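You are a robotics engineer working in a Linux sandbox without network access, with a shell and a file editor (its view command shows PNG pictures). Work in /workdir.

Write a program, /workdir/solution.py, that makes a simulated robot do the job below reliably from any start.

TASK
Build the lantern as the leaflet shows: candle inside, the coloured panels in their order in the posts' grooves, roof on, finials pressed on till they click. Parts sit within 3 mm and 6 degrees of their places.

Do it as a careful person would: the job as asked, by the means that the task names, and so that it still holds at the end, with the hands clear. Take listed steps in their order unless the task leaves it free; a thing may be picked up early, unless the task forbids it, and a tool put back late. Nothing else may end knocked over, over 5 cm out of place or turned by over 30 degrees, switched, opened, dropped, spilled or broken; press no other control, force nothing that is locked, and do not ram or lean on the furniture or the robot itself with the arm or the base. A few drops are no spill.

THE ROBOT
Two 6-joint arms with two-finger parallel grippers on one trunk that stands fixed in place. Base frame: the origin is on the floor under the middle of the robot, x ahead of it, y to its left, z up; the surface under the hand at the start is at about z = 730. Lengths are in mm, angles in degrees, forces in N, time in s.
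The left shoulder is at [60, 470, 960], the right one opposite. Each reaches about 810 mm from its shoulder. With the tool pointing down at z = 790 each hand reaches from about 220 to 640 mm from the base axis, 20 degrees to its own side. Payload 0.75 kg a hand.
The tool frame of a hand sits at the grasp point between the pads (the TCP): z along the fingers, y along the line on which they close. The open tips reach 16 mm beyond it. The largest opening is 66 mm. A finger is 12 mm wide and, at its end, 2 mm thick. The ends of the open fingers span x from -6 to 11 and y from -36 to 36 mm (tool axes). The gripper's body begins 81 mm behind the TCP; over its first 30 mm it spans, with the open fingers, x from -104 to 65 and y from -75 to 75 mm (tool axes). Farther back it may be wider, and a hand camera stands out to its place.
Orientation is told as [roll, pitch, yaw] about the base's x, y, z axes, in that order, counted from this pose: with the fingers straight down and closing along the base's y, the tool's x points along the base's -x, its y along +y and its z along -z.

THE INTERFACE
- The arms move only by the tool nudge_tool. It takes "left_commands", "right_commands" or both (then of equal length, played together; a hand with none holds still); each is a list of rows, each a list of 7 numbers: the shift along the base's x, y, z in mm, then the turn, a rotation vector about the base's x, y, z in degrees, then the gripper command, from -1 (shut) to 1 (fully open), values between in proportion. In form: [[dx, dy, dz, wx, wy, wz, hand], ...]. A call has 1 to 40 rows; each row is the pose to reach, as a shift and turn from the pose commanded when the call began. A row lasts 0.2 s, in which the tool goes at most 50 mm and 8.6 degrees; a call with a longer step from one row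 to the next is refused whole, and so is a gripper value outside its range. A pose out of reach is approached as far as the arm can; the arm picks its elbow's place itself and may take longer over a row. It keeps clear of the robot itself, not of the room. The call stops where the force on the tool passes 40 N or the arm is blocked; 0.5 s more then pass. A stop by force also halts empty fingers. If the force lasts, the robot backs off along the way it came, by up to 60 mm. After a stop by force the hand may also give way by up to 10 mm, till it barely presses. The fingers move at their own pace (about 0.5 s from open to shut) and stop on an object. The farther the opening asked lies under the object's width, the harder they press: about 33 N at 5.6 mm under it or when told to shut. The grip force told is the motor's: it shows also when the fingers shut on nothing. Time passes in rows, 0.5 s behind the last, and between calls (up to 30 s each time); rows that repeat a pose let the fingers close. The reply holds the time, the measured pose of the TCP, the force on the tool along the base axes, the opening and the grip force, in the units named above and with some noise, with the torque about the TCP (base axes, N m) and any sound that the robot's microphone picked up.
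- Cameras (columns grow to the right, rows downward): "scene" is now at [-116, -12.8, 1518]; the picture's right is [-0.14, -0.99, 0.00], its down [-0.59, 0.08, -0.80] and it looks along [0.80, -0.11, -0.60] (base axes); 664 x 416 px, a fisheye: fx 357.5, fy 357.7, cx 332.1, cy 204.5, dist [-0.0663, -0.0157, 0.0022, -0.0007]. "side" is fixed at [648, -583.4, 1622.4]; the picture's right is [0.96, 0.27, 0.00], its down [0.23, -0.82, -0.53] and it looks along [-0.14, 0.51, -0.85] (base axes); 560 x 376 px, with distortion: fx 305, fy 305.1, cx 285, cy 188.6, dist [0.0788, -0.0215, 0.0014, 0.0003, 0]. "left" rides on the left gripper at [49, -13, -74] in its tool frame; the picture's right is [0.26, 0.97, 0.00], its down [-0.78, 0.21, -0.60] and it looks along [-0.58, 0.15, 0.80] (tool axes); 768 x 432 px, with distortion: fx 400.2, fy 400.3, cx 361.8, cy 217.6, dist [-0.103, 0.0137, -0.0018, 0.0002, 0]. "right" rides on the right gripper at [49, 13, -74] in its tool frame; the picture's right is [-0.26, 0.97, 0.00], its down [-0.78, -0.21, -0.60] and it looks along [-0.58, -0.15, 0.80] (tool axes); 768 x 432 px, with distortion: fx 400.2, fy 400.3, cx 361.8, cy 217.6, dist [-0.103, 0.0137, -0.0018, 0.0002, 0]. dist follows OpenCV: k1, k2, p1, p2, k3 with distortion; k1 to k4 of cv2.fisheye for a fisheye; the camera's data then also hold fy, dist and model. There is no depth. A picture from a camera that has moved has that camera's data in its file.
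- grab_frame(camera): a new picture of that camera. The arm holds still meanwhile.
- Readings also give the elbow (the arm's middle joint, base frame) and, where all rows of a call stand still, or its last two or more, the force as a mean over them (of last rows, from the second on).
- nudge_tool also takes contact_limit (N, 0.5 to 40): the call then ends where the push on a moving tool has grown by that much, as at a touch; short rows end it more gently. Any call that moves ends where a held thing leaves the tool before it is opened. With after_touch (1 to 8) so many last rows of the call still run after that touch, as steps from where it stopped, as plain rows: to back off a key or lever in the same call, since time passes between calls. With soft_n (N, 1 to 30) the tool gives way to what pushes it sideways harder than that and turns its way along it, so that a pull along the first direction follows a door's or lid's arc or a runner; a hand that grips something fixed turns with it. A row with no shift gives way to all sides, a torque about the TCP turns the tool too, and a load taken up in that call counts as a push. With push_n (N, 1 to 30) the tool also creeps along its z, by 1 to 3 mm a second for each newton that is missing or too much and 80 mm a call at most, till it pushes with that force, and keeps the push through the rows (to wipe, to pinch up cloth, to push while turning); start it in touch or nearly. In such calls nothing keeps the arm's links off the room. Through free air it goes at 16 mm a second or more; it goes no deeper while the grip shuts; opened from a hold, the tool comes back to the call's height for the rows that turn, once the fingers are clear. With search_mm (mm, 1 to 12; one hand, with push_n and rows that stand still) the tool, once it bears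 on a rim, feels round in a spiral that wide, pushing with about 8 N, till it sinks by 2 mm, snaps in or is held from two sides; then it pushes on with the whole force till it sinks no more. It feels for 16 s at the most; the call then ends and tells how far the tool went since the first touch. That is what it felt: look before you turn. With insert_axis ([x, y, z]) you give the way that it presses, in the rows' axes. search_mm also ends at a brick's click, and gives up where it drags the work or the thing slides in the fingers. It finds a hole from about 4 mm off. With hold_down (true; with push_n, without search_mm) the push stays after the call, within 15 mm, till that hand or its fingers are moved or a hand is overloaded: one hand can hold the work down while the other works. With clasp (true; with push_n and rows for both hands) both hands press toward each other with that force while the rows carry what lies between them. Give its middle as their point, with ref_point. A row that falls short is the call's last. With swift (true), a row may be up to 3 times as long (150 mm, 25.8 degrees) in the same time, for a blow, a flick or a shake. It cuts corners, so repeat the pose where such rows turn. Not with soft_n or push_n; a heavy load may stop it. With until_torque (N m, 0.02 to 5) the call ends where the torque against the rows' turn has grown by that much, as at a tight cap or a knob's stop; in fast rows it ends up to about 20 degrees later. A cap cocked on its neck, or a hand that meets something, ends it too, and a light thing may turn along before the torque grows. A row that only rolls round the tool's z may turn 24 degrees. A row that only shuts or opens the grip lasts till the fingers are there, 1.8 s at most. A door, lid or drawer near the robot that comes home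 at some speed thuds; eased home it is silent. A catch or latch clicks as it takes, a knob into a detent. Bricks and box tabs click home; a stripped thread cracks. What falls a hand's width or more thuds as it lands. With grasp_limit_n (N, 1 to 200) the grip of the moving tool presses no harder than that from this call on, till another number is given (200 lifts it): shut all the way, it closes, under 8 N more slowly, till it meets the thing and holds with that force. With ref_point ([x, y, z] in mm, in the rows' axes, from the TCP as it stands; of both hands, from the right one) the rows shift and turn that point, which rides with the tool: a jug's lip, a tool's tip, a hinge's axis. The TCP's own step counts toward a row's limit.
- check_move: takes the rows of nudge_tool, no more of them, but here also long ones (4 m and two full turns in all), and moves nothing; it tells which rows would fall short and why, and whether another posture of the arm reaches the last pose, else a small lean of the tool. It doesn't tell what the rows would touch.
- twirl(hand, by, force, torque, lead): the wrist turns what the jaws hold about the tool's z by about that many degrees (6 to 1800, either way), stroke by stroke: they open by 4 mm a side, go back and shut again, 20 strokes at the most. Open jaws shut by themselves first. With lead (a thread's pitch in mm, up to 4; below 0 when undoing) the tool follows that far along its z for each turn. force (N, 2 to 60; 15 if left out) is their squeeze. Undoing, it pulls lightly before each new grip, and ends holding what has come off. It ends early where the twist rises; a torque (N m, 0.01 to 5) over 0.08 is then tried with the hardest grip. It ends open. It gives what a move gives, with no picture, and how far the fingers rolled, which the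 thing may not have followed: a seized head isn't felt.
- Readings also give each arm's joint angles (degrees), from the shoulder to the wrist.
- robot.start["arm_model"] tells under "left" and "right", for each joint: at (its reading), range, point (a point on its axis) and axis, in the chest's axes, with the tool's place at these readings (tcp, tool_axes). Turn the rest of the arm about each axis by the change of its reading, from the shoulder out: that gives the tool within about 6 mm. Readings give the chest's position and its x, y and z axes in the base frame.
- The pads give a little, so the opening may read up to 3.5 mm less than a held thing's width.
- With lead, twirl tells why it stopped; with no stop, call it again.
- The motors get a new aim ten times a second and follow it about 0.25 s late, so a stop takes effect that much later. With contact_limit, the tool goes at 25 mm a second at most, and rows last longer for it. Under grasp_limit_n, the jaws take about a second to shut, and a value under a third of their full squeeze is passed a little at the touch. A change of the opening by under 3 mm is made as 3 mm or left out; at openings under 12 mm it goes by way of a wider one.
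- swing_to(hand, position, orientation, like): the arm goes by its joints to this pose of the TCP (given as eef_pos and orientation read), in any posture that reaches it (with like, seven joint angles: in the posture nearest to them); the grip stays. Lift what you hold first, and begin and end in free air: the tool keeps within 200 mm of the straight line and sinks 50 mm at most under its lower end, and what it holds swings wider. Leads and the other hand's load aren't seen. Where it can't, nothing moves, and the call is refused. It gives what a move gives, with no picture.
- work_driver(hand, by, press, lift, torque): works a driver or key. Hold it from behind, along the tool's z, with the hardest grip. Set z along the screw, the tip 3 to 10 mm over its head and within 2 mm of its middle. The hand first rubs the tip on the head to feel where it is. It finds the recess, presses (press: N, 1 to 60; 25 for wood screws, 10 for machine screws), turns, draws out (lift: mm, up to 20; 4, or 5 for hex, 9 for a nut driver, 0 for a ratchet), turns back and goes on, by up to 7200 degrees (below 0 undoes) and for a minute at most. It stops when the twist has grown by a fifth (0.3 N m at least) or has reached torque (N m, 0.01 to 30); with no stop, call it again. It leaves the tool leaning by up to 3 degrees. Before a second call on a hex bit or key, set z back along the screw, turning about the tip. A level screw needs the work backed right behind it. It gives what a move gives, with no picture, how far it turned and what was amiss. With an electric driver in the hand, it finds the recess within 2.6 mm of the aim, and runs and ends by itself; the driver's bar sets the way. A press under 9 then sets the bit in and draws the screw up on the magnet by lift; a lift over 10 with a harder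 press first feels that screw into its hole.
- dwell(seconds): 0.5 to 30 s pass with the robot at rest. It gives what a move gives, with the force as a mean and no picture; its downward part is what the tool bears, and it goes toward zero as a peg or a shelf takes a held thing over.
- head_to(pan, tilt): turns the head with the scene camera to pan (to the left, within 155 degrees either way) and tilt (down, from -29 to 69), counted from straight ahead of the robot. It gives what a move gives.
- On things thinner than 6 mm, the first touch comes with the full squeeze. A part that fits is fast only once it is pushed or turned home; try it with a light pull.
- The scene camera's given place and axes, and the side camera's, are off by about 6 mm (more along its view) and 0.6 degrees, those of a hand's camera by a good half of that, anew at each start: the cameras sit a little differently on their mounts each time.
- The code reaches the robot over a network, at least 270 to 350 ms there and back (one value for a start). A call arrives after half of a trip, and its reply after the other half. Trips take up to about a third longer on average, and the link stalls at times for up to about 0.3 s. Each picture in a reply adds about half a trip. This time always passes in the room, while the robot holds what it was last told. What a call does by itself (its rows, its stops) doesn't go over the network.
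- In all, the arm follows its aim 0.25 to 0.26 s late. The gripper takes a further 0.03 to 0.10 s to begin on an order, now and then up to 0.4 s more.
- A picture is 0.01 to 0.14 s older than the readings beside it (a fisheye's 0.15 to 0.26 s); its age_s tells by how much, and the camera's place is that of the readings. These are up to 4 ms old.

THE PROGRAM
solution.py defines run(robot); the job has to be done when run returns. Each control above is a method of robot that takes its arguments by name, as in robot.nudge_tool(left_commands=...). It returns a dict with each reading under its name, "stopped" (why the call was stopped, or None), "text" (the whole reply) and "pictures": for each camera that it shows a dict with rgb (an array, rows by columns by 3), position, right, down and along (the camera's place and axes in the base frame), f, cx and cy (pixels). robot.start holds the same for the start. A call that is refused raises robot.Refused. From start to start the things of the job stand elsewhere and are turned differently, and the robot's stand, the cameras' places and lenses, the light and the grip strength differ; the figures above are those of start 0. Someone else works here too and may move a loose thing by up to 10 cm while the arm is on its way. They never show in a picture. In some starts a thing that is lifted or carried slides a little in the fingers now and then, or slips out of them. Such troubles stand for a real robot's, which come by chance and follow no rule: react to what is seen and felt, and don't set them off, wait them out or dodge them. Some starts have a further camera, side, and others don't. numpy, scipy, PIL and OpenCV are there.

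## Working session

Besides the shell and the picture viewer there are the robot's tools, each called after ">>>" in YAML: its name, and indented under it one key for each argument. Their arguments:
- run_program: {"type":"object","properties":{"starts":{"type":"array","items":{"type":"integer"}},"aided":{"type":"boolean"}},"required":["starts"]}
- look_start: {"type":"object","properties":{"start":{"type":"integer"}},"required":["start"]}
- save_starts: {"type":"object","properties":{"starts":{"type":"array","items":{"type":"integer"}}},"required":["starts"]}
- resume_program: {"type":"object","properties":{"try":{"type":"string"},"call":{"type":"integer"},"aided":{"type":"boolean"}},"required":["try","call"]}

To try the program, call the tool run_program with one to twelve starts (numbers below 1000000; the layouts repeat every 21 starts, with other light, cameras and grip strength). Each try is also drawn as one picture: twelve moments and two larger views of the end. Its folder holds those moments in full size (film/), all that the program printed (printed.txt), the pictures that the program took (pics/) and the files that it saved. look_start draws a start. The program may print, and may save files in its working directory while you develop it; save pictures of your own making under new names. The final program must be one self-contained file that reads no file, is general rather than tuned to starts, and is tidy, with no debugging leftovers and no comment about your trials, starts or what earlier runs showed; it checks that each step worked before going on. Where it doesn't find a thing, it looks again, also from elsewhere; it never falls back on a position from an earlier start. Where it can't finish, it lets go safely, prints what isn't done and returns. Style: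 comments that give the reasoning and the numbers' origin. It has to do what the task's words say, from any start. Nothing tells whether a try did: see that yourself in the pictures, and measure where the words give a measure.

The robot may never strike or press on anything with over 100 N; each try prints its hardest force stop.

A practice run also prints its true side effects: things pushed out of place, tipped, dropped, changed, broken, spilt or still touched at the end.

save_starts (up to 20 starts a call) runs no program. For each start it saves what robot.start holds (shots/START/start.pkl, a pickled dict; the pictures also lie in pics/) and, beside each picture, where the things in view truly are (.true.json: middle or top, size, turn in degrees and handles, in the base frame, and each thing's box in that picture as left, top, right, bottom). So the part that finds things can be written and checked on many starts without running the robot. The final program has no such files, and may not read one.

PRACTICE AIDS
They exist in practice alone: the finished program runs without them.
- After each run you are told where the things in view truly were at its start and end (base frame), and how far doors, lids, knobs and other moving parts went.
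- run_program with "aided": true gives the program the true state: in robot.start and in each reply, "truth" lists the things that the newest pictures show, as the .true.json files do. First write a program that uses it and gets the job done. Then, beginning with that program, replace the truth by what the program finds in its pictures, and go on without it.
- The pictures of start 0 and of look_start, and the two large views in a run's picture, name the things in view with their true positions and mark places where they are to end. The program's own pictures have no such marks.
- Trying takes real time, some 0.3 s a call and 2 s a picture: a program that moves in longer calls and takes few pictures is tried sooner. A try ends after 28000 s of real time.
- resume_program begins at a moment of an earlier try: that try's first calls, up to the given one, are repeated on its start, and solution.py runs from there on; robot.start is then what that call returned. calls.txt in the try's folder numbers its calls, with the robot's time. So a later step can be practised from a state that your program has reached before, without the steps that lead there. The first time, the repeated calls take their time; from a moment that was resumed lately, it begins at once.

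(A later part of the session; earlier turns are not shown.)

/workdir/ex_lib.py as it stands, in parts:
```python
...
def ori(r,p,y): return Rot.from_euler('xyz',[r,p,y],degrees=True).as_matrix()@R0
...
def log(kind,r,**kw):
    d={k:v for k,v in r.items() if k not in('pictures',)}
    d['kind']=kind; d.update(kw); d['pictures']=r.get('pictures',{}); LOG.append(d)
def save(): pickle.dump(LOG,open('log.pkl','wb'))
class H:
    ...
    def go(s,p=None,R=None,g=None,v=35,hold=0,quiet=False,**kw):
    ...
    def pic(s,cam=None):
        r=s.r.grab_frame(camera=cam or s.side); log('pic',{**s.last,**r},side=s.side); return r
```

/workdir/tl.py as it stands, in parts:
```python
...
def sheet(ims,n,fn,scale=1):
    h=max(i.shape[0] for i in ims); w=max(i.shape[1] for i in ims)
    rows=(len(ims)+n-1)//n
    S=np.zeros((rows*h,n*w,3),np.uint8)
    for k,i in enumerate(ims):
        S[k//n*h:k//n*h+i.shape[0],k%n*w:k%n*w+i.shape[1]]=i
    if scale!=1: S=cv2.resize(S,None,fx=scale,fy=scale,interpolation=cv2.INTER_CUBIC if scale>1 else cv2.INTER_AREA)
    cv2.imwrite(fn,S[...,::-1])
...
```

View /workdir/v/a.png

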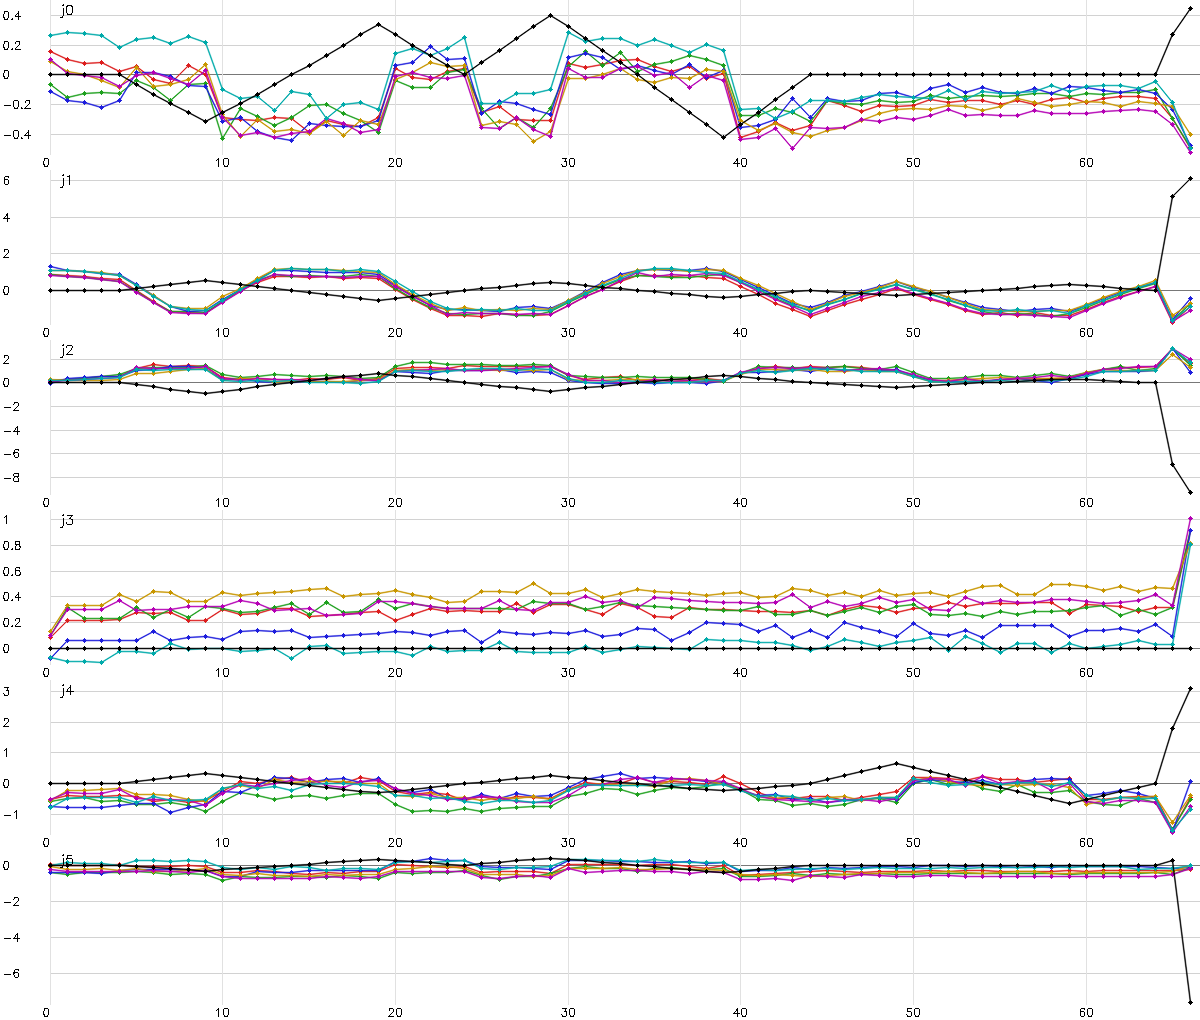

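```bash
cd /workdir
cat ex_lib.py > solution.py; cat >> solution.py <<'E'
def run(robot):
    log('start',robot.start)
    L=H(robot,'left'); R=H(robot,'right')
    def look(A,p,o,g=None):
        A.go(p,ori(*o),g=g,quiet=True); A.pic()
    R.go([350,-300,1000],ori(0,0,0),quiet=True)
    # fingers against the bare table at several openings
    for A,p in((L,[260,330,860]),(R,[250,-300,860])):
        A.go([p[0],p[1],1000],ori(0,0,0),quiet=True)
        for g in(1,.5,0,-.5,-1,1):
            A.go(p,ori(0,15,0),g=g,hold=3,quiet=True); A.pic()
    # low side views of the small parts and posts
    look(L,[430,263,800],(0,-25,0))
    look(L,[430,193,790],(0,-30,0))
    look(L,[425,95,790],(0,-30,0))
    look(L,[440,230,810],(0,0,0))
    look(L,[440,95,800],(0,-5,0))
    look(L,[520,225,830],(0,-35,0))
    look(L,[520,225,900],(0,-35,0))
    look(L,[550,193,905],(0,-35,0))
    look(L,[550,133,905],(0,-35,-20))
    look(L,[560,133,930],(0,-20,-30))
    look(L,[560,200,930],(0,-10,30))
    look(L,[590,253,930],(0,-10,-60))
    look(L,[590,300,900],(0,-20,-80))
    look(L,[590,300,830],(0,-20,-80))
    L.go([560,330,950],ori(0,0,0),quiet=True)
    L.go([330,330,1000],ori(0,0,0),quiet=True)
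    R.go([350,-100,900],ori(0,0,0),quiet=True)
    look(R,[450,-75,800],(0,-25,10))
    look(R,[500,-75,800],(0,-15,10))
    look(R,[540,-100,810],(0,-15,30))
    look(R,[560,-100,830],(0,-20,60))
    look(R,[400,-100,900],(0,0,0))
    look(R,[400,-277,900],(0,0,0))
    look(R,[400,-277,830],(0,-25,0))
    look(R,[400,-417,830],(0,-25,0))
    look(R,[440,-417,790],(0,-30,0))
    look(R,[490,-417,850],(0,0,0))
    look(R,[490,-417,930],(0,0,0))
    look(R,[510,-380,900],(0,0,80))
    look(R,[490,-290,900],(0,0,80))
    save()
E
```

```text
(no output)
```

>>> run_program:
  starts: [21]
  aided: true

```text
start 21: the program ran to its end; ended at 102 s after 84 calls; force stops 0; side effects: none; picture: runs/005_start21/film.png
truly, at the start (base frame, mm): lantern base middle [564.0, -75.0, 741.0], turned -90.0 degrees; candle holder middle [498.0, 263.0, 751.0], turned -90.0 degrees; battery candle middle [498.0, 193.0, 754.0], turned -90.0 degrees; grooved post middle [593.0, 253.0, 812.0], turned -90.0 degrees; red panel middle [558.0, -277.0, 792.0], turned -90.0 degrees; grooved post middle [593.0, 193.0, 812.0], turned 0.0 degrees; yellow panel middle [470.0, -277.0, 792.0], turned -90.0 degrees; grooved post middle [593.0, 133.0, 812.0], turned 0.0 degrees; green panel middle [602.0, -277.0, 792.0], turned -90.0 degrees; grooved post middle [593.0, 73.0, 812.0], turned -90.0 degrees; blue panel middle [514.0, -277.0, 792.0], turned -90.0 degrees; domed roof middle [538.0, -417.0, 766.0], turned -90.0 degrees; brass finial middle [473.0, 123.0, 751.0], turned -90.0 degrees; brass finial middle [473.0, 68.0, 751.0], turned -90.0 degrees; brass finial middle [525.0, 123.0, 751.0], turned -90.0 degrees; brass finial middle [525.0, 68.0, 751.0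], turned -90.0 degrees
truly, at the end (base frame, mm): lantern base middle [564.0, -75.0, 741.0], turned -90.0 degrees; candle holder middle [550.0, 255.0, 751.0], turned -89.0 degrees; battery candle middle [498.0, 193.0, 754.0], turned -90.0 degrees; grooved post middle [593.0, 253.0, 812.0], turned -90.0 degrees; red panel middle [558.0, -277.0, 792.0], turned -90.0 degrees; grooved post middle [593.0, 193.0, 812.0], turned 0.0 degrees; yellow panel middle [469.0, -277.0, 792.0], turned -90.0 degrees; grooved post middle [593.0, 133.0, 812.0], turned 0.0 degrees; green panel middle [602.0, -277.0, 792.0], turned -90.0 degrees; grooved post middle [593.0, 73.0, 812.0], turned -90.0 degrees; blue panel middle [514.0, -277.0, 792.0], turned -90.0 degrees; domed roof middle [538.0, -417.0, 766.0], turned -90.0 degrees; brass finial middle [473.0, 123.0, 751.0], turned -90.0 degrees; brass finial middle [473.0, 68.0, 751.0], turned -90.0 degrees; brass finial middle [525.0, 123.0, 751.0], turned -90.0 degrees; brass finial middle [525.0, 68.0, 751.0], turned -90.0 degrees
```

```bash
cd /workdir; python3 -c "
from tl import *
L=pickle.load(open(f'runs/005_start21/log.pkl','rb'))
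P=[l for l in L if l['kind']=='pic']
ims=[]
for k,l in enumerate(P):
    im=list(l['pictures'].values())[0]['rgb'][::-1,::-1].copy()
    im=(255*(im/255.)**.7).astype(np.uint8)
    cv2.putText(im,str(k),(5,30),0,1,(255,0,0),2); ims.append(im)
    h=[t['centre'] for t in l['truth'] if t['name']=='candle holder']
    if h and 11<k<26: print(k,h,end=';')
sheet(ims[12:26]+ims[1:2],3,'v/a.png',0.66)
sheet(ims[26:]+ims[2:4],3,'v/b.png',0.66)
"
```

```text
12 [[550.0, 255.0, 751.0]];13 [[550.0, 255.0, 751.0]];14 [[550.0, 255.0, 751.0]];15 [[550.0, 255.0, 751.0]];16 [[550.0, 255.0, 751.0]];17 [[550.0, 255.0, 751.0]];18 [[550.0, 255.0, 751.0]];19 [[550.0, 255.0, 751.0]];20 [[550.0, 255.0, 751.0]];21 [[550.0, 255.0, 751.0]];22 [[550.0, 255.0, 751.0]];23 [[550.0, 255.0, 751.0]];24 [[550.0, 255.0, 751.0]];25 [[550.0, 255.0, 751.0]];
```

View /workdir/v/a.png

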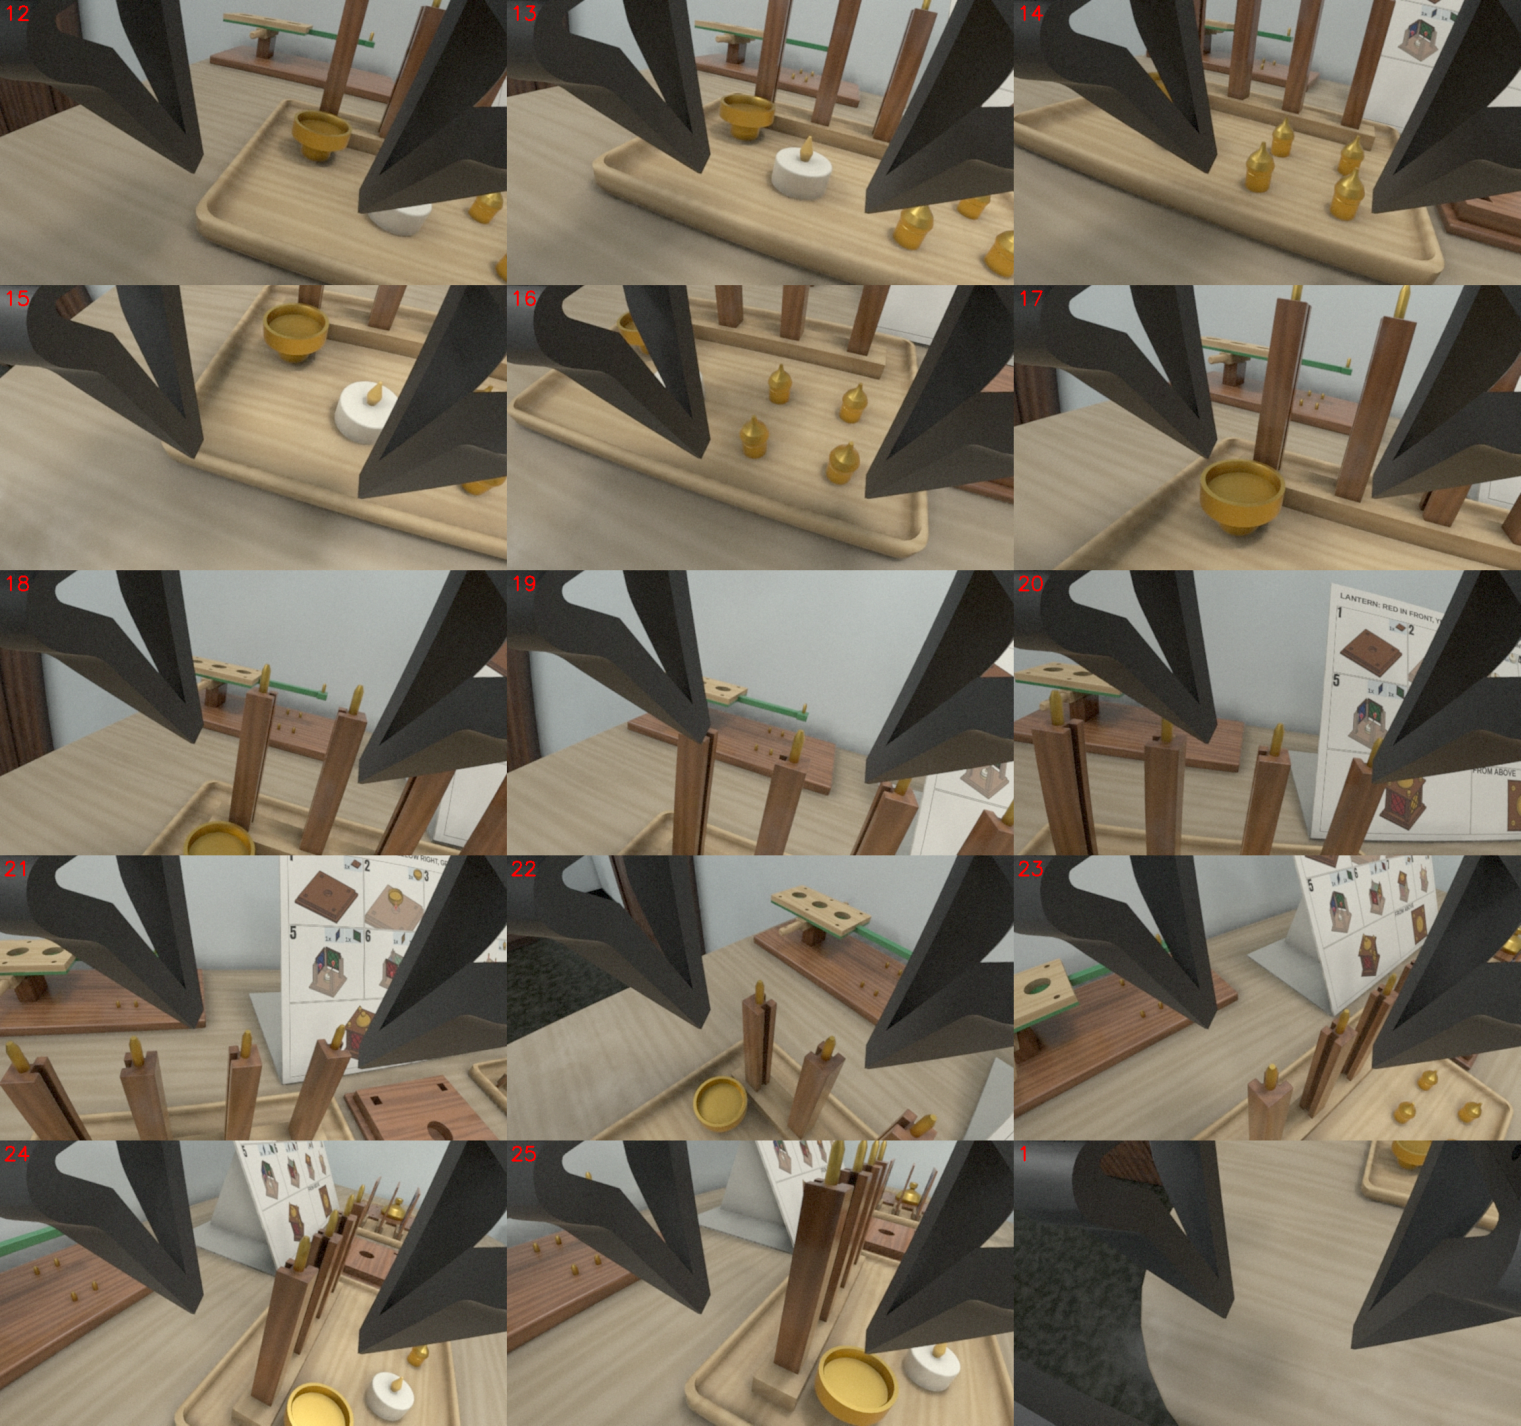

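View /workdir/v/b.png

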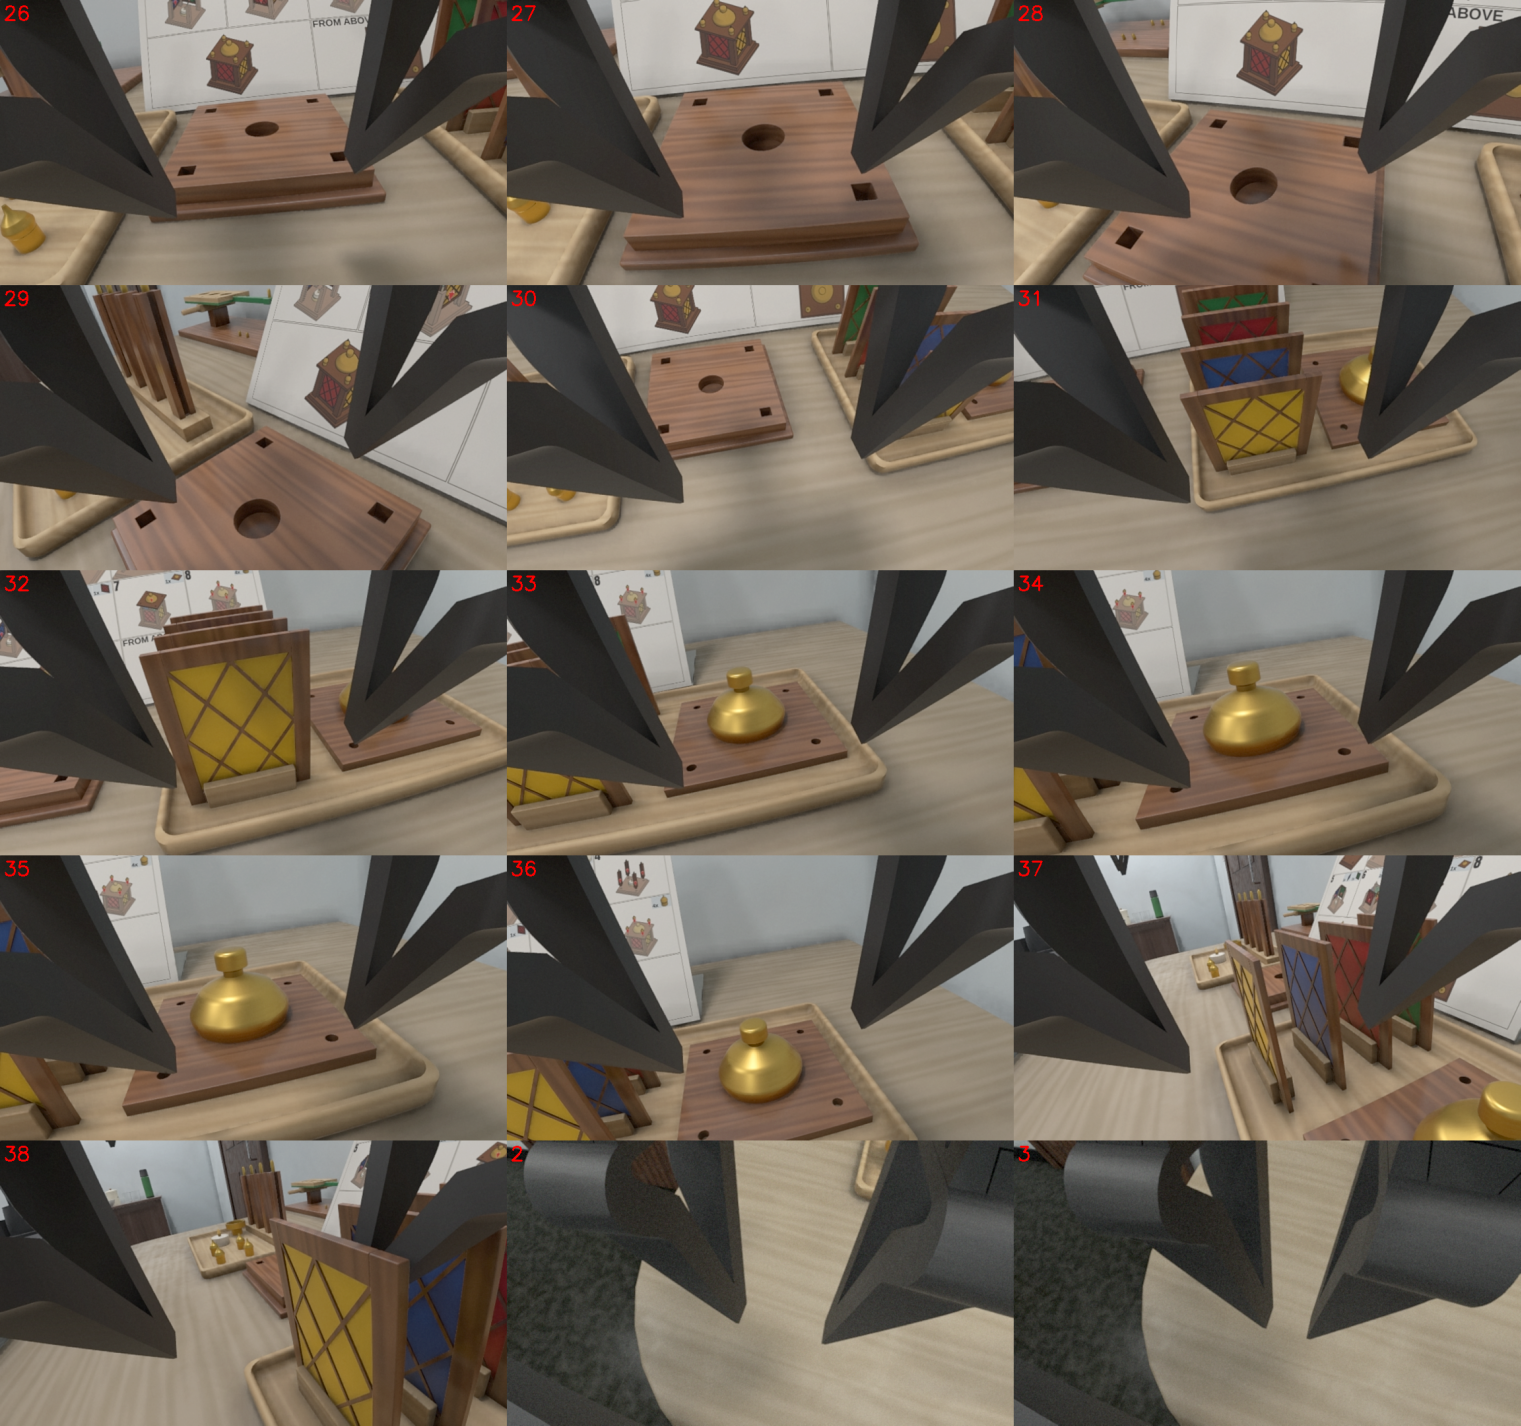

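```bash
cd /workdir
cat > dev_vis.py <<'E'
import numpy as np, cv2
from scipy.spatial.transform import Rotation as Rot
def pose(R=None,p=(0,0,0)):
    T=np.eye(4); T[:3,3]=p
    if R is not None: T[:3,:3]=R
    return T
def inv(T): return pose(T[:3,:3].T,-T[:3,:3].T@T[:3,3])
def apply(T,X): return np.asarray(X,float)@T[:3,:3].T+T[:3,3]
def turn(v): return Rot.from_rotvec(v,degrees=True).as_matrix()
def twist(x): return pose(turn(x[3:6]),x[:3])
def untwist(T): return np.r_[T[:3,3],Rot.from_matrix(T[:3,:3]).as_rotvec(degrees=True)]
class View:
    def __init__(s,pic):
        s.rgb=pic['rgb']; s.pic=pic
        s.K=np.array([[pic['f'],0,pic['cx']],[0,pic.get('fy',pic['f']),pic['cy']],[0,0,1.]]); s.dist=np.array(pic['dist'],float); s.fish=pic['model']=='fisheye'
        s.T=pose(Rot.from_matrix(np.stack([pic['right'],pic['down'],pic['along']],1)).as_matrix(),pic['position'])
        L=np.log(cv2.GaussianBlur(s.rgb.astype(np.float32),(0,0),.7)+12)
        s.F=np.stack([L.mean(2),2*(L[...,0]-L[...,1]),1.5*(L[...,1]-L[...,2])],2)
    def px(s,X):
        z=np.maximum(X[...,2],1e-3); x=X[...,0]/z; y=X[...,1]/z; r2=x*x+y*y; k=s.dist
        if s.fish:
            r=np.sqrt(r2)+1e-9; t=np.arctan(r); t2=t*t; g=t*(1+t2*(k[0]+t2*(k[1]+t2*(k[2]+t2*k[3]))))/r; u,v=x*g,y*g
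        else:
            q=np.minimum(r2,2.5); g=1+q*(k[0]+q*(k[1]+q*k[4])); u=x*g+2*k[2]*x*y+k[3]*(q+2*x*x); v=y*g+k[2]*(q+2*y*y)+2*k[3]*x*y
        return np.stack([s.K[0,0]*u+s.K[0,2],s.K[1,1]*v+s.K[1,2]],-1)
    def rays(s,uv):
        uv=np.asarray(uv,float).reshape(-1,1,2)
        n=cv2.fisheye.undistortPoints(uv,s.K,s.dist) if s.fish else cv2.undistortPointsIter(uv,s.K,s.dist,None,None,(3,30,1e-6))
        return np.c_[n[:,0],np.ones(len(n))]
def crop(rgb,box,k,gamma=.7,grid=20):
    x0,y0,x1,y1=box
    im=(255*(rgb[y0:y1,x0:x1]/255.)**gamma).astype(np.uint8); im=cv2.resize(im,None,fx=k,fy=k,interpolation=cv2.INTER_CUBIC)
    if grid:
        for x in range(-(-x0//grid)*grid,x1,grid): X=int((x-x0+.5)*k); cv2.line(im,(X,0),(X,6),(0,255,255)); cv2.putText(im,str(x),(X-10,17),0,.33,(0,255,255))
        for y in range(-(-y0//grid)*grid,y1,grid): Y=int((y-y0+.5)*k); cv2.line(im,(0,Y),(6,Y),(0,255,255)); cv2.putText(im,str(y),(8,Y+4),0,.33,(0,255,255))
    return im
E
python3 - <<'E'
from tl import *
from dev_vis import *
L=pickle.load(open(f'runs/005_start21/log.pkl','rb'))
P=[list(l['pictures'].values())[0] for l in L if l['kind']=='pic']
sheet([crop(P[27]['rgb'],(140,10,620,320),2),crop(P[17]['rgb'],(140,10,620,432),1.5)],2,'v/a.png')
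E
```

```text
(no output)
```

View /workdir/v/a.png

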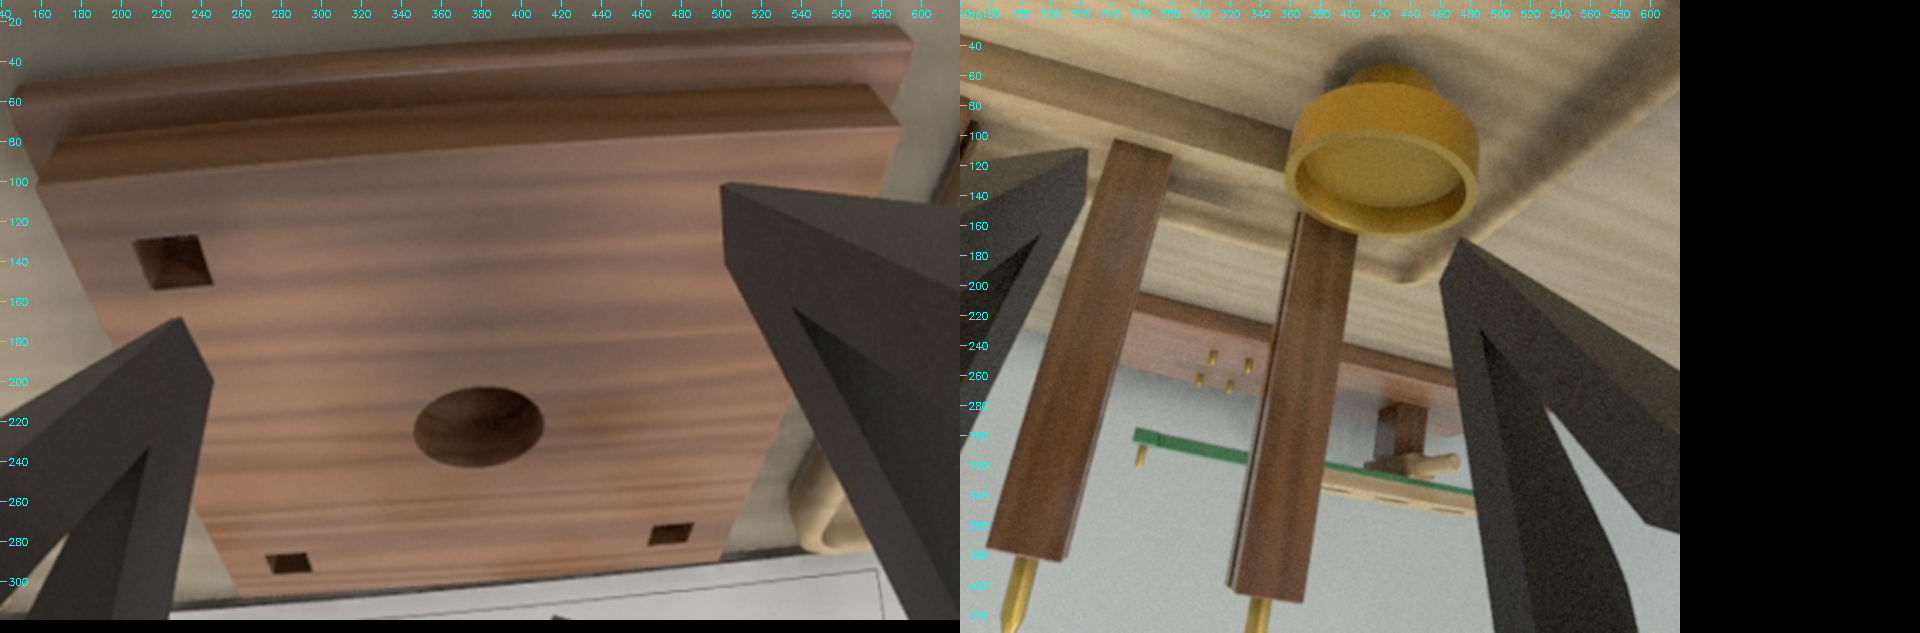

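```bash
cd /workdir; cat >> dev_vis.py <<'E'
from scipy.spatial import ConvexHull
def hull(points,shrink=.2):
    E=np.unique(ConvexHull(np.asarray(points,float)).equations.round(6),axis=0)
    return E[:,:3],-E[:,3]-shrink
def hidden(solids,eye,P):
    d=eye-P; out=np.zeros(len(P),bool)
    for A,b in solids:
        den=d@A.T; t=(b-P@A.T)/np.where(np.abs(den)<1e-9,1e-9,den)
        out|=np.where(den<0,t,0).max(1,initial=0)<np.where(den>=0,t,1).min(1,initial=1)
    return out
def rect(x0,x1,y0,y1): return [(x0,y0),(x1,y0),(x1,y1),(x0,y1)]
def square(h,x=0,y=0): return rect(x-h,x+h,y-h,y+h)
class Shape:
    def __init__(s): s.lines=[]; s.rings=[]; s.cones=[]; s.solids=[]
    def line(s,a,b,step=3): s.lines.append((np.array(a,float),np.array(b,float),step)); return s
    def loop(s,poly,z,step=3):
        for a,b in zip(poly,poly[1:]+poly[:1]): s.line((*a,z),(*b,z),step)
        return s
    def prism(s,poly,z0,z1,step=3,solid=True,foot=True):
        s.loop(poly,z1,step)
        if foot: s.loop(poly,z0,step)
        for a in poly: s.line((*a,z0),(*a,z1),step)
        return s.solid(poly,z0,z1) if solid else s
    def solid(s,poly,z0,z1): s.solids.append(hull([(*a,z) for a in poly for z in(z0,z1)])); return s
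    def ring(s,r,z,x=0,y=0,step=2): s.rings.append((np.array([x,y,z],float),r,step)); return s
    def turned(s,prof,x=0,y=0,rings=None,step=2,solid=True):
        a=np.linspace(0,2*np.pi,20,endpoint=False)
        for (r0,z0),(r1,z1) in zip(prof,prof[1:]):
            if abs(z1-z0)<1e-6: continue
            s.cones.append((np.array([x,y,0.]),r0,z0,r1,z1,step))
            if solid: s.solids.append(hull([(x+r*np.cos(t),y+r*np.sin(t),z) for r,z in((r0,z0),(r1,z1)) for t in a],.1))
        for k,(r,z) in enumerate(prof):
            if rings is None or k in rings: s.ring(r,z,x,y,step)
        return s
    def outline(s,eye,counts=None):
        lines=list(s.lines); P=[];D=[];I=[]
        for c,r0,z0,r1,z1,step in s.cones:
            e=eye-c; k=(r1-r0)/(z1-z0); cs=np.clip((r0+k*(e[2]-z0))/max(np.hypot(e[0],e[1]),1e-6),-1,1)
            for sg in(1,-1):
                a=np.arctan2(e[1],e[0])+sg*np.arccos(cs); u=np.array([np.cos(a),np.sin(a),0])
                lines.append((c+r0*u+[0,0,z0],c+r1*u+[0,0,z1],step if abs(cs)<1 else -step))
        for i,(a,b,step) in enumerate(lines):
            l=np.linalg.norm(b-a); n=counts[i] if counts is not None else max(1,int(l/abs(step))) if step>0 else 0
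            P.append(a+np.outer((np.arange(n)+1)/(n+1),b-a)); D.append(np.tile((b-a)/l,(n,1))); I.append(np.full(n,i))
        for j,(c,r,step) in enumerate(s.rings):
            i=len(lines)+j; n=counts[i] if counts is not None else max(8,int(2*np.pi*r/step)); a=np.arange(n)*2*np.pi/n
            P.append(c+r*np.c_[np.cos(a),np.sin(a),0*a]); D.append(np.c_[-np.sin(a),np.cos(a),0*a]); I.append(np.full(n,i))
        return np.concatenate(P),np.concatenate(D),np.concatenate(I)
def normals(view,T,P,D):
    uv=view.px(apply(T,P)); t=view.px(apply(T,P+.1*D))-uv; l=np.linalg.norm(t,axis=1,keepdims=True)+1e-9; t/=l
    return uv,np.c_[-t[:,1],t[:,0]]
def visible(view,shape,T,others=(),free=None):
    eye=inv(T)[:3,3]; P,D,I=shape.outline(eye); X=apply(T,P); uv=view.px(X); h,w=view.rgb.shape[:2]
    ok=(X[:,2]>15)&(uv[:,0]>3)&(uv[:,0]<w-4)&(uv[:,1]>3)&(uv[:,1]<h-4)&~hidden(shape.solids,eye,P)
    for sh,To in others: ok&=~hidden(sh.solids,inv(To)[:3,3],apply(inv(To),X))
    if free is not None: ok[ok]=free[uv[ok,1].astype(int),uv[ok,0].astype(int)]
    return P,D,I,ok
def profiles(view,uv,n,reach):
    d=np.arange(-reach-1,reach+1.01,.5); t=np.c_[n[:,1],-n[:,0]]; acc=0
    for o in(-2,-1,0,1,2):
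        M=(uv[:,None]+d[None,:,None]*n[:,None]+o*t[:,None]).astype(np.float32)
        acc=acc+cv2.remap(view.F,M[...,0],M[...,1],cv2.INTER_LINEAR,borderMode=cv2.BORDER_REPLICATE)/5
    return d[2:-2],np.linalg.norm(acc[:,4:]-acc[:,:-4],axis=2)
def peaks(d,g,sigma,floor=.05):
    top=np.zeros_like(g,bool); top[:,1:-1]=(g[:,1:-1]>=g[:,:-2])&(g[:,1:-1]>g[:,2:])
    k=np.argmax(top*np.minimum(g,.5)*np.exp(-.5*(d/sigma)**2),1).clip(1,len(d)-2); i=np.arange(len(g))
    a,b,c=g[i,k-1],g[i,k],g[i,k+1]
    off=d[k]+.25*(a-c)/np.minimum(a-2*b+c,-1e-6)
    w=top[i,k]*np.clip((b-floor)/.15,0,1)
    return np.where(w>0,off,0),w
def jac(view,T,P,n):
    X=apply(T,P); uv=view.px(X)
    G=np.stack([((view.px(X+.01*T[:3,k])-uv)*n).sum(1)*100 for k in range(3)],1)
    return np.c_[G,np.cross(P,G)*np.pi/180]
def fit(view,shape,T,sig=(10,10,10,5,5,5),reaches=(12,8,5,3,2,2),others=(),free=None,T0=None):
    T0=T if T0 is None else T0; W=np.diag(1/np.square(np.array(sig,float)))
    for reach in reaches:
        P,D,I,ok=visible(view,shape,T,others,free); P,D=P[ok],D[ok]
        if len(P)<5: return T,0,W
        uv,n=normals(view,T,P,D); off,w=peaks(*profiles(view,uv,n,reach+1),reach*.7); J=jac(view,T,P,n); x=np.zeros(6); e=untwist(inv(T0)@T)
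        for c in(reach,reach/2,max(.6,reach/4),max(.6,reach/4)):
            r=off-J@x; ww=w/(1+(r/c)**2)**2*.5; H=J.T@(J*ww[:,None]); x=np.linalg.solve(H+W,J.T@(ww*off)-W@e)
        T=T@twist(x)
    return T,np.mean((w>.3)&(np.abs(off-J@x)<1)),H
def search(view,shape,T,reach=60,rolls=(-4,-2,0,2,4),others=(),free=None,step=2):
    F=cv2.GaussianBlur(view.F,(0,0),1.2); gx=cv2.Sobel(F,cv2.CV_32F,1,0)/4; gy=cv2.Sobel(F,cv2.CV_32F,0,1)/4; maps=[]
    for k in range(8):
        a=k*np.pi/8; g=np.linalg.norm(gx*np.cos(a)+gy*np.sin(a),axis=2)-np.linalg.norm(gy*np.cos(a)-gx*np.sin(a),axis=2); g=np.maximum(g,0); g=g/(g+.1)
        if free is not None: g=np.where(free,g,.15)
        maps.append(np.pad(g,reach,constant_values=.15).astype(np.float32))
    best=(-1,T)
    for roll in rolls:
        Tr=pose(turn(T[:3,3]/np.linalg.norm(T[:3,3])*roll))@T
        P,D,I,ok=visible(view,shape,Tr,others); uv,n=normals(view,Tr,P[ok],D[ok]); b=np.round(np.arctan2(n[:,1],n[:,0])/(np.pi/8)).astype(int)%8; S=0
        if ok.sum()<5: continue
        for (u,v),k in zip(uv.round().astype(int),b): S=S+maps[k][v:v+2*reach+1:step,u:u+2*reach+1:step]
        S=S/len(uv); j,i=np.unravel_index(S.argmax(),S.shape)
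        if S[j,i]>best[0]:
            a,b=view.rays([uv.mean(0),uv.mean(0)+[i*step-reach,j*step-reach]]); a/=np.linalg.norm(a); b/=np.linalg.norm(b)
            best=(S[j,i],pose(turn(np.degrees(np.cross(a,b))))@Tr)
    return best
def draw(view,items,k=2,box=None,others=(),free=None,gamma=.7):
    h,w=view.rgb.shape[:2]; box=box or (0,0,w,h); im=crop(view.rgb,box,k,gamma,0)
    for j,(sh,T) in enumerate(items):
        P,D,I,ok=visible(view,sh,T,others,free)
        for u,v in view.px(apply(T,P[ok])): cv2.circle(im,(int((u-box[0]+.5)*k*16),int((v-box[1]+.5)*k*16)),12,[(0,255,0),(0,255,255),(255,0,255)][j%3],-1,cv2.LINE_AA,4)
    return im
def around(view,sh,T,m=15):
    P,D,I,ok=visible(view,sh,T); uv=view.px(apply(T,P[ok])); h,w=view.rgb.shape[:2]
    return (int(max(0,uv[:,0].min()-m)),int(max(0,uv[:,1].min()-m)),int(min(w,uv[:,0].max()+m)),int(min(h,uv[:,1].max()+m)))
def dark_free(view):
    r=cv2.GaussianBlur(view.rgb.astype(np.float32),(0,0),1.5)
    m=(r.max(2)<.5*np.percentile(r.max(2),80))&(r[...,0]<1.3*r[...,1])&(r[...,0]<1.6*r[...,2]+3)
    m=cv2.morphologyEx(m.astype(np.uint8),cv2.MORPH_OPEN,np.ones((7,7),np.uint8))
    n,lab,st,_=cv2.connectedComponentsWithStats(m); m=np.isin(lab,[i for i in range(1,n) if st[i,4]>3000])
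    return cv2.dilate(m.astype(np.uint8),np.ones((11,11),np.uint8))==0
def measure(make,par,obs,rounds=(5,4,3,2,2,2),fixed=(),sig=(10,10,10,5,5,5),psig=2.,verbose=True):
    "joint fit of shape parameters and the poses; obs: list of [view,T,free]"
    par=dict(par); p0=dict(par); names=[k for k in par if k not in fixed]; W=np.diag(1/np.square(np.array(sig,float))); T0=[o[1] for o in obs]
    for reach in rounds:
        sh=make(**par); shs=[make(**{**par,k:par[k]+.05}) for k in names]; rows=[]
        for o in obs:
            view,T,free=o[:3]; eye=inv(T)[:3,3]; P,D,I,ok=visible(view,sh,T,o[3] if len(o)>3 else (),free); cnt=np.bincount(I,minlength=len(sh.lines)+2*len(sh.cones)+len(sh.rings))
            uv,n=normals(view,T,P[ok],D[ok]); off,w=peaks(*profiles(view,uv,n,reach+1),reach*.7)
            Jp=np.stack([((view.px(apply(T,s2.outline(eye,cnt)[0][ok]))-uv)*n).sum(1)/.05 for s2 in shs],1)
            rows.append((jac(view,T,P[ok],n),Jp,off,w))
        m=len(names); N=m+6*len(obs); x=np.zeros(N)
        for c in(reach,reach/2,max(.6,reach/4),max(.6,reach/4)):
            H=np.zeros((N,N)); g=np.zeros(N); H[:m,:m]=np.eye(m)/psig**2; g[:m]=[(p0[k]-par[k])/psig**2 for k in names]; res=[]
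            for i,(J,Jp,off,w) in enumerate(rows):
                idx=np.r_[0:m,m+6*i:m+6*i+6]; A=np.c_[Jp,J]; r=off-A@x[idx]; ww=w/(1+(r/c)**2)**2; res.append(r[w>.3])
                H[np.ix_(idx,idx)]+=A.T@(A*ww[:,None]); g[idx]+=A.T@(ww*off); H[np.ix_(idx[m:],idx[m:])]+=W; g[idx[m:]]-=W@untwist(inv(T0[i])@obs[i][1])
            x=np.linalg.solve(H,g)
        for k,v in zip(names,x): par[k]+=v
        for i,o in enumerate(obs): o[1]=o[1]@twist(x[m+6*i:m+6*i+6])
    if verbose: print({k:round(float(v),2) for k,v in par.items()},'med res',np.median(np.abs(np.concatenate(res))).round(2))
    return par
E
cat > m_base.py <<'E'
from tl import *
from dev_vis import *
np.set_printoptions(suppress=True,linewidth=200,precision=2)
def base(A=74,a=68,h=8,c=51,s=5.5,r=14):
    S=Shape().prism(square(A),0,h,5).prism(square(a),h,22,4).ring(r,22)
    for x in(-c,c):
        for y in(-c,c): S.loop(square(s,x,y),22,2)
    return S
if __name__=='__main__':
    L=pickle.load(open(f'runs/005_start21/log.pkl','rb'))
    P=[list(l['pictures'].values())[0] for l in L if l['kind']=='pic']
    v=View(P[27]); B=pose(None,(564,-75,730))
    from scipy.optimize import least_squares
    px=np.array([(158,101),(590,72),(259,308),(499,290),(206,129.5),(238,126.5),(246,151.5),(215,154),(272,286.5),(296,295),(466,271.5),(483,280.5),(589,22),(596,31),(573,51)])
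    def f(x):
        a,c,s,h=x[6:]
        X=[(-a,-a,22),(-a,a,22),(a,-a,22),(a,a,22),(-c-s,-c-s,22),(-c-s,-c+s,22),(-c+s,-c+s,22),(-c+s,-c-s,22),(c-s,-c-s,22),(c+s,-c+s,22),(c-s,c-s,22),(c+s,c+s,22),(-74,74,0),(-74,74,h),(-a,a,h)]
        return (v.px(apply(inv(v.T)@B@twist(x),X))-px).ravel()
    r=least_squares(f,[0]*6+[68,51,5.5,8]); print(r.x,r.fun.std())
    par=dict(A=74,a=r.x[6],h=r.x[9],c=r.x[7],s=r.x[8],r=14)
    obs=[]
    for k in range(26,31):
        v=View(P[k]); free=dark_free(v); sc,T=search(v,base(**par),inv(v.T)@B@twist(r.x),40,free=free); T,q,H=fit(v,base(**par),T,free=free); obs.append([v,T,free]); print(k,sc,q,untwist(inv(B)@v.T@T))
    par=measure(base,par,obs,fixed=['A'])
    sheet([draw(o[0],[(base(**par),o[1])],1,free=o[2]) for o in obs[:4]],2,'v/a.png')
E
python3 m_base.py
```

```text
[-1.36  2.    3.09  0.58 -0.98 -1.71 67.46 50.47  5.35  7.49] 0.7082513237450062
26 0.6266759 0.8076923076923077 [-2.08  3.26  3.81  1.32 -0.49 -1.16]
27 0.6088485 0.8193548387096774 [-1.08  1.94  3.3   0.5  -1.11 -1.58]
28 0.5494155 0.9666666666666667 [-1.49  1.55  2.17  0.08 -0.36 -1.75]
29 0.6490527 0.8888888888888888 [-2.9  -0.09  0.78 -0.23  0.18 -1.71]
30 0.5476495 0.828080229226361 [ 2.99 -4.22  4.78 -0.45 -1.07 -2.01]
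{'A': 74.0, 'a': 67.82, 'h': 8.54, 'c': 50.66, 's': 5.13, 'r': 13.75} med res 0.24
```

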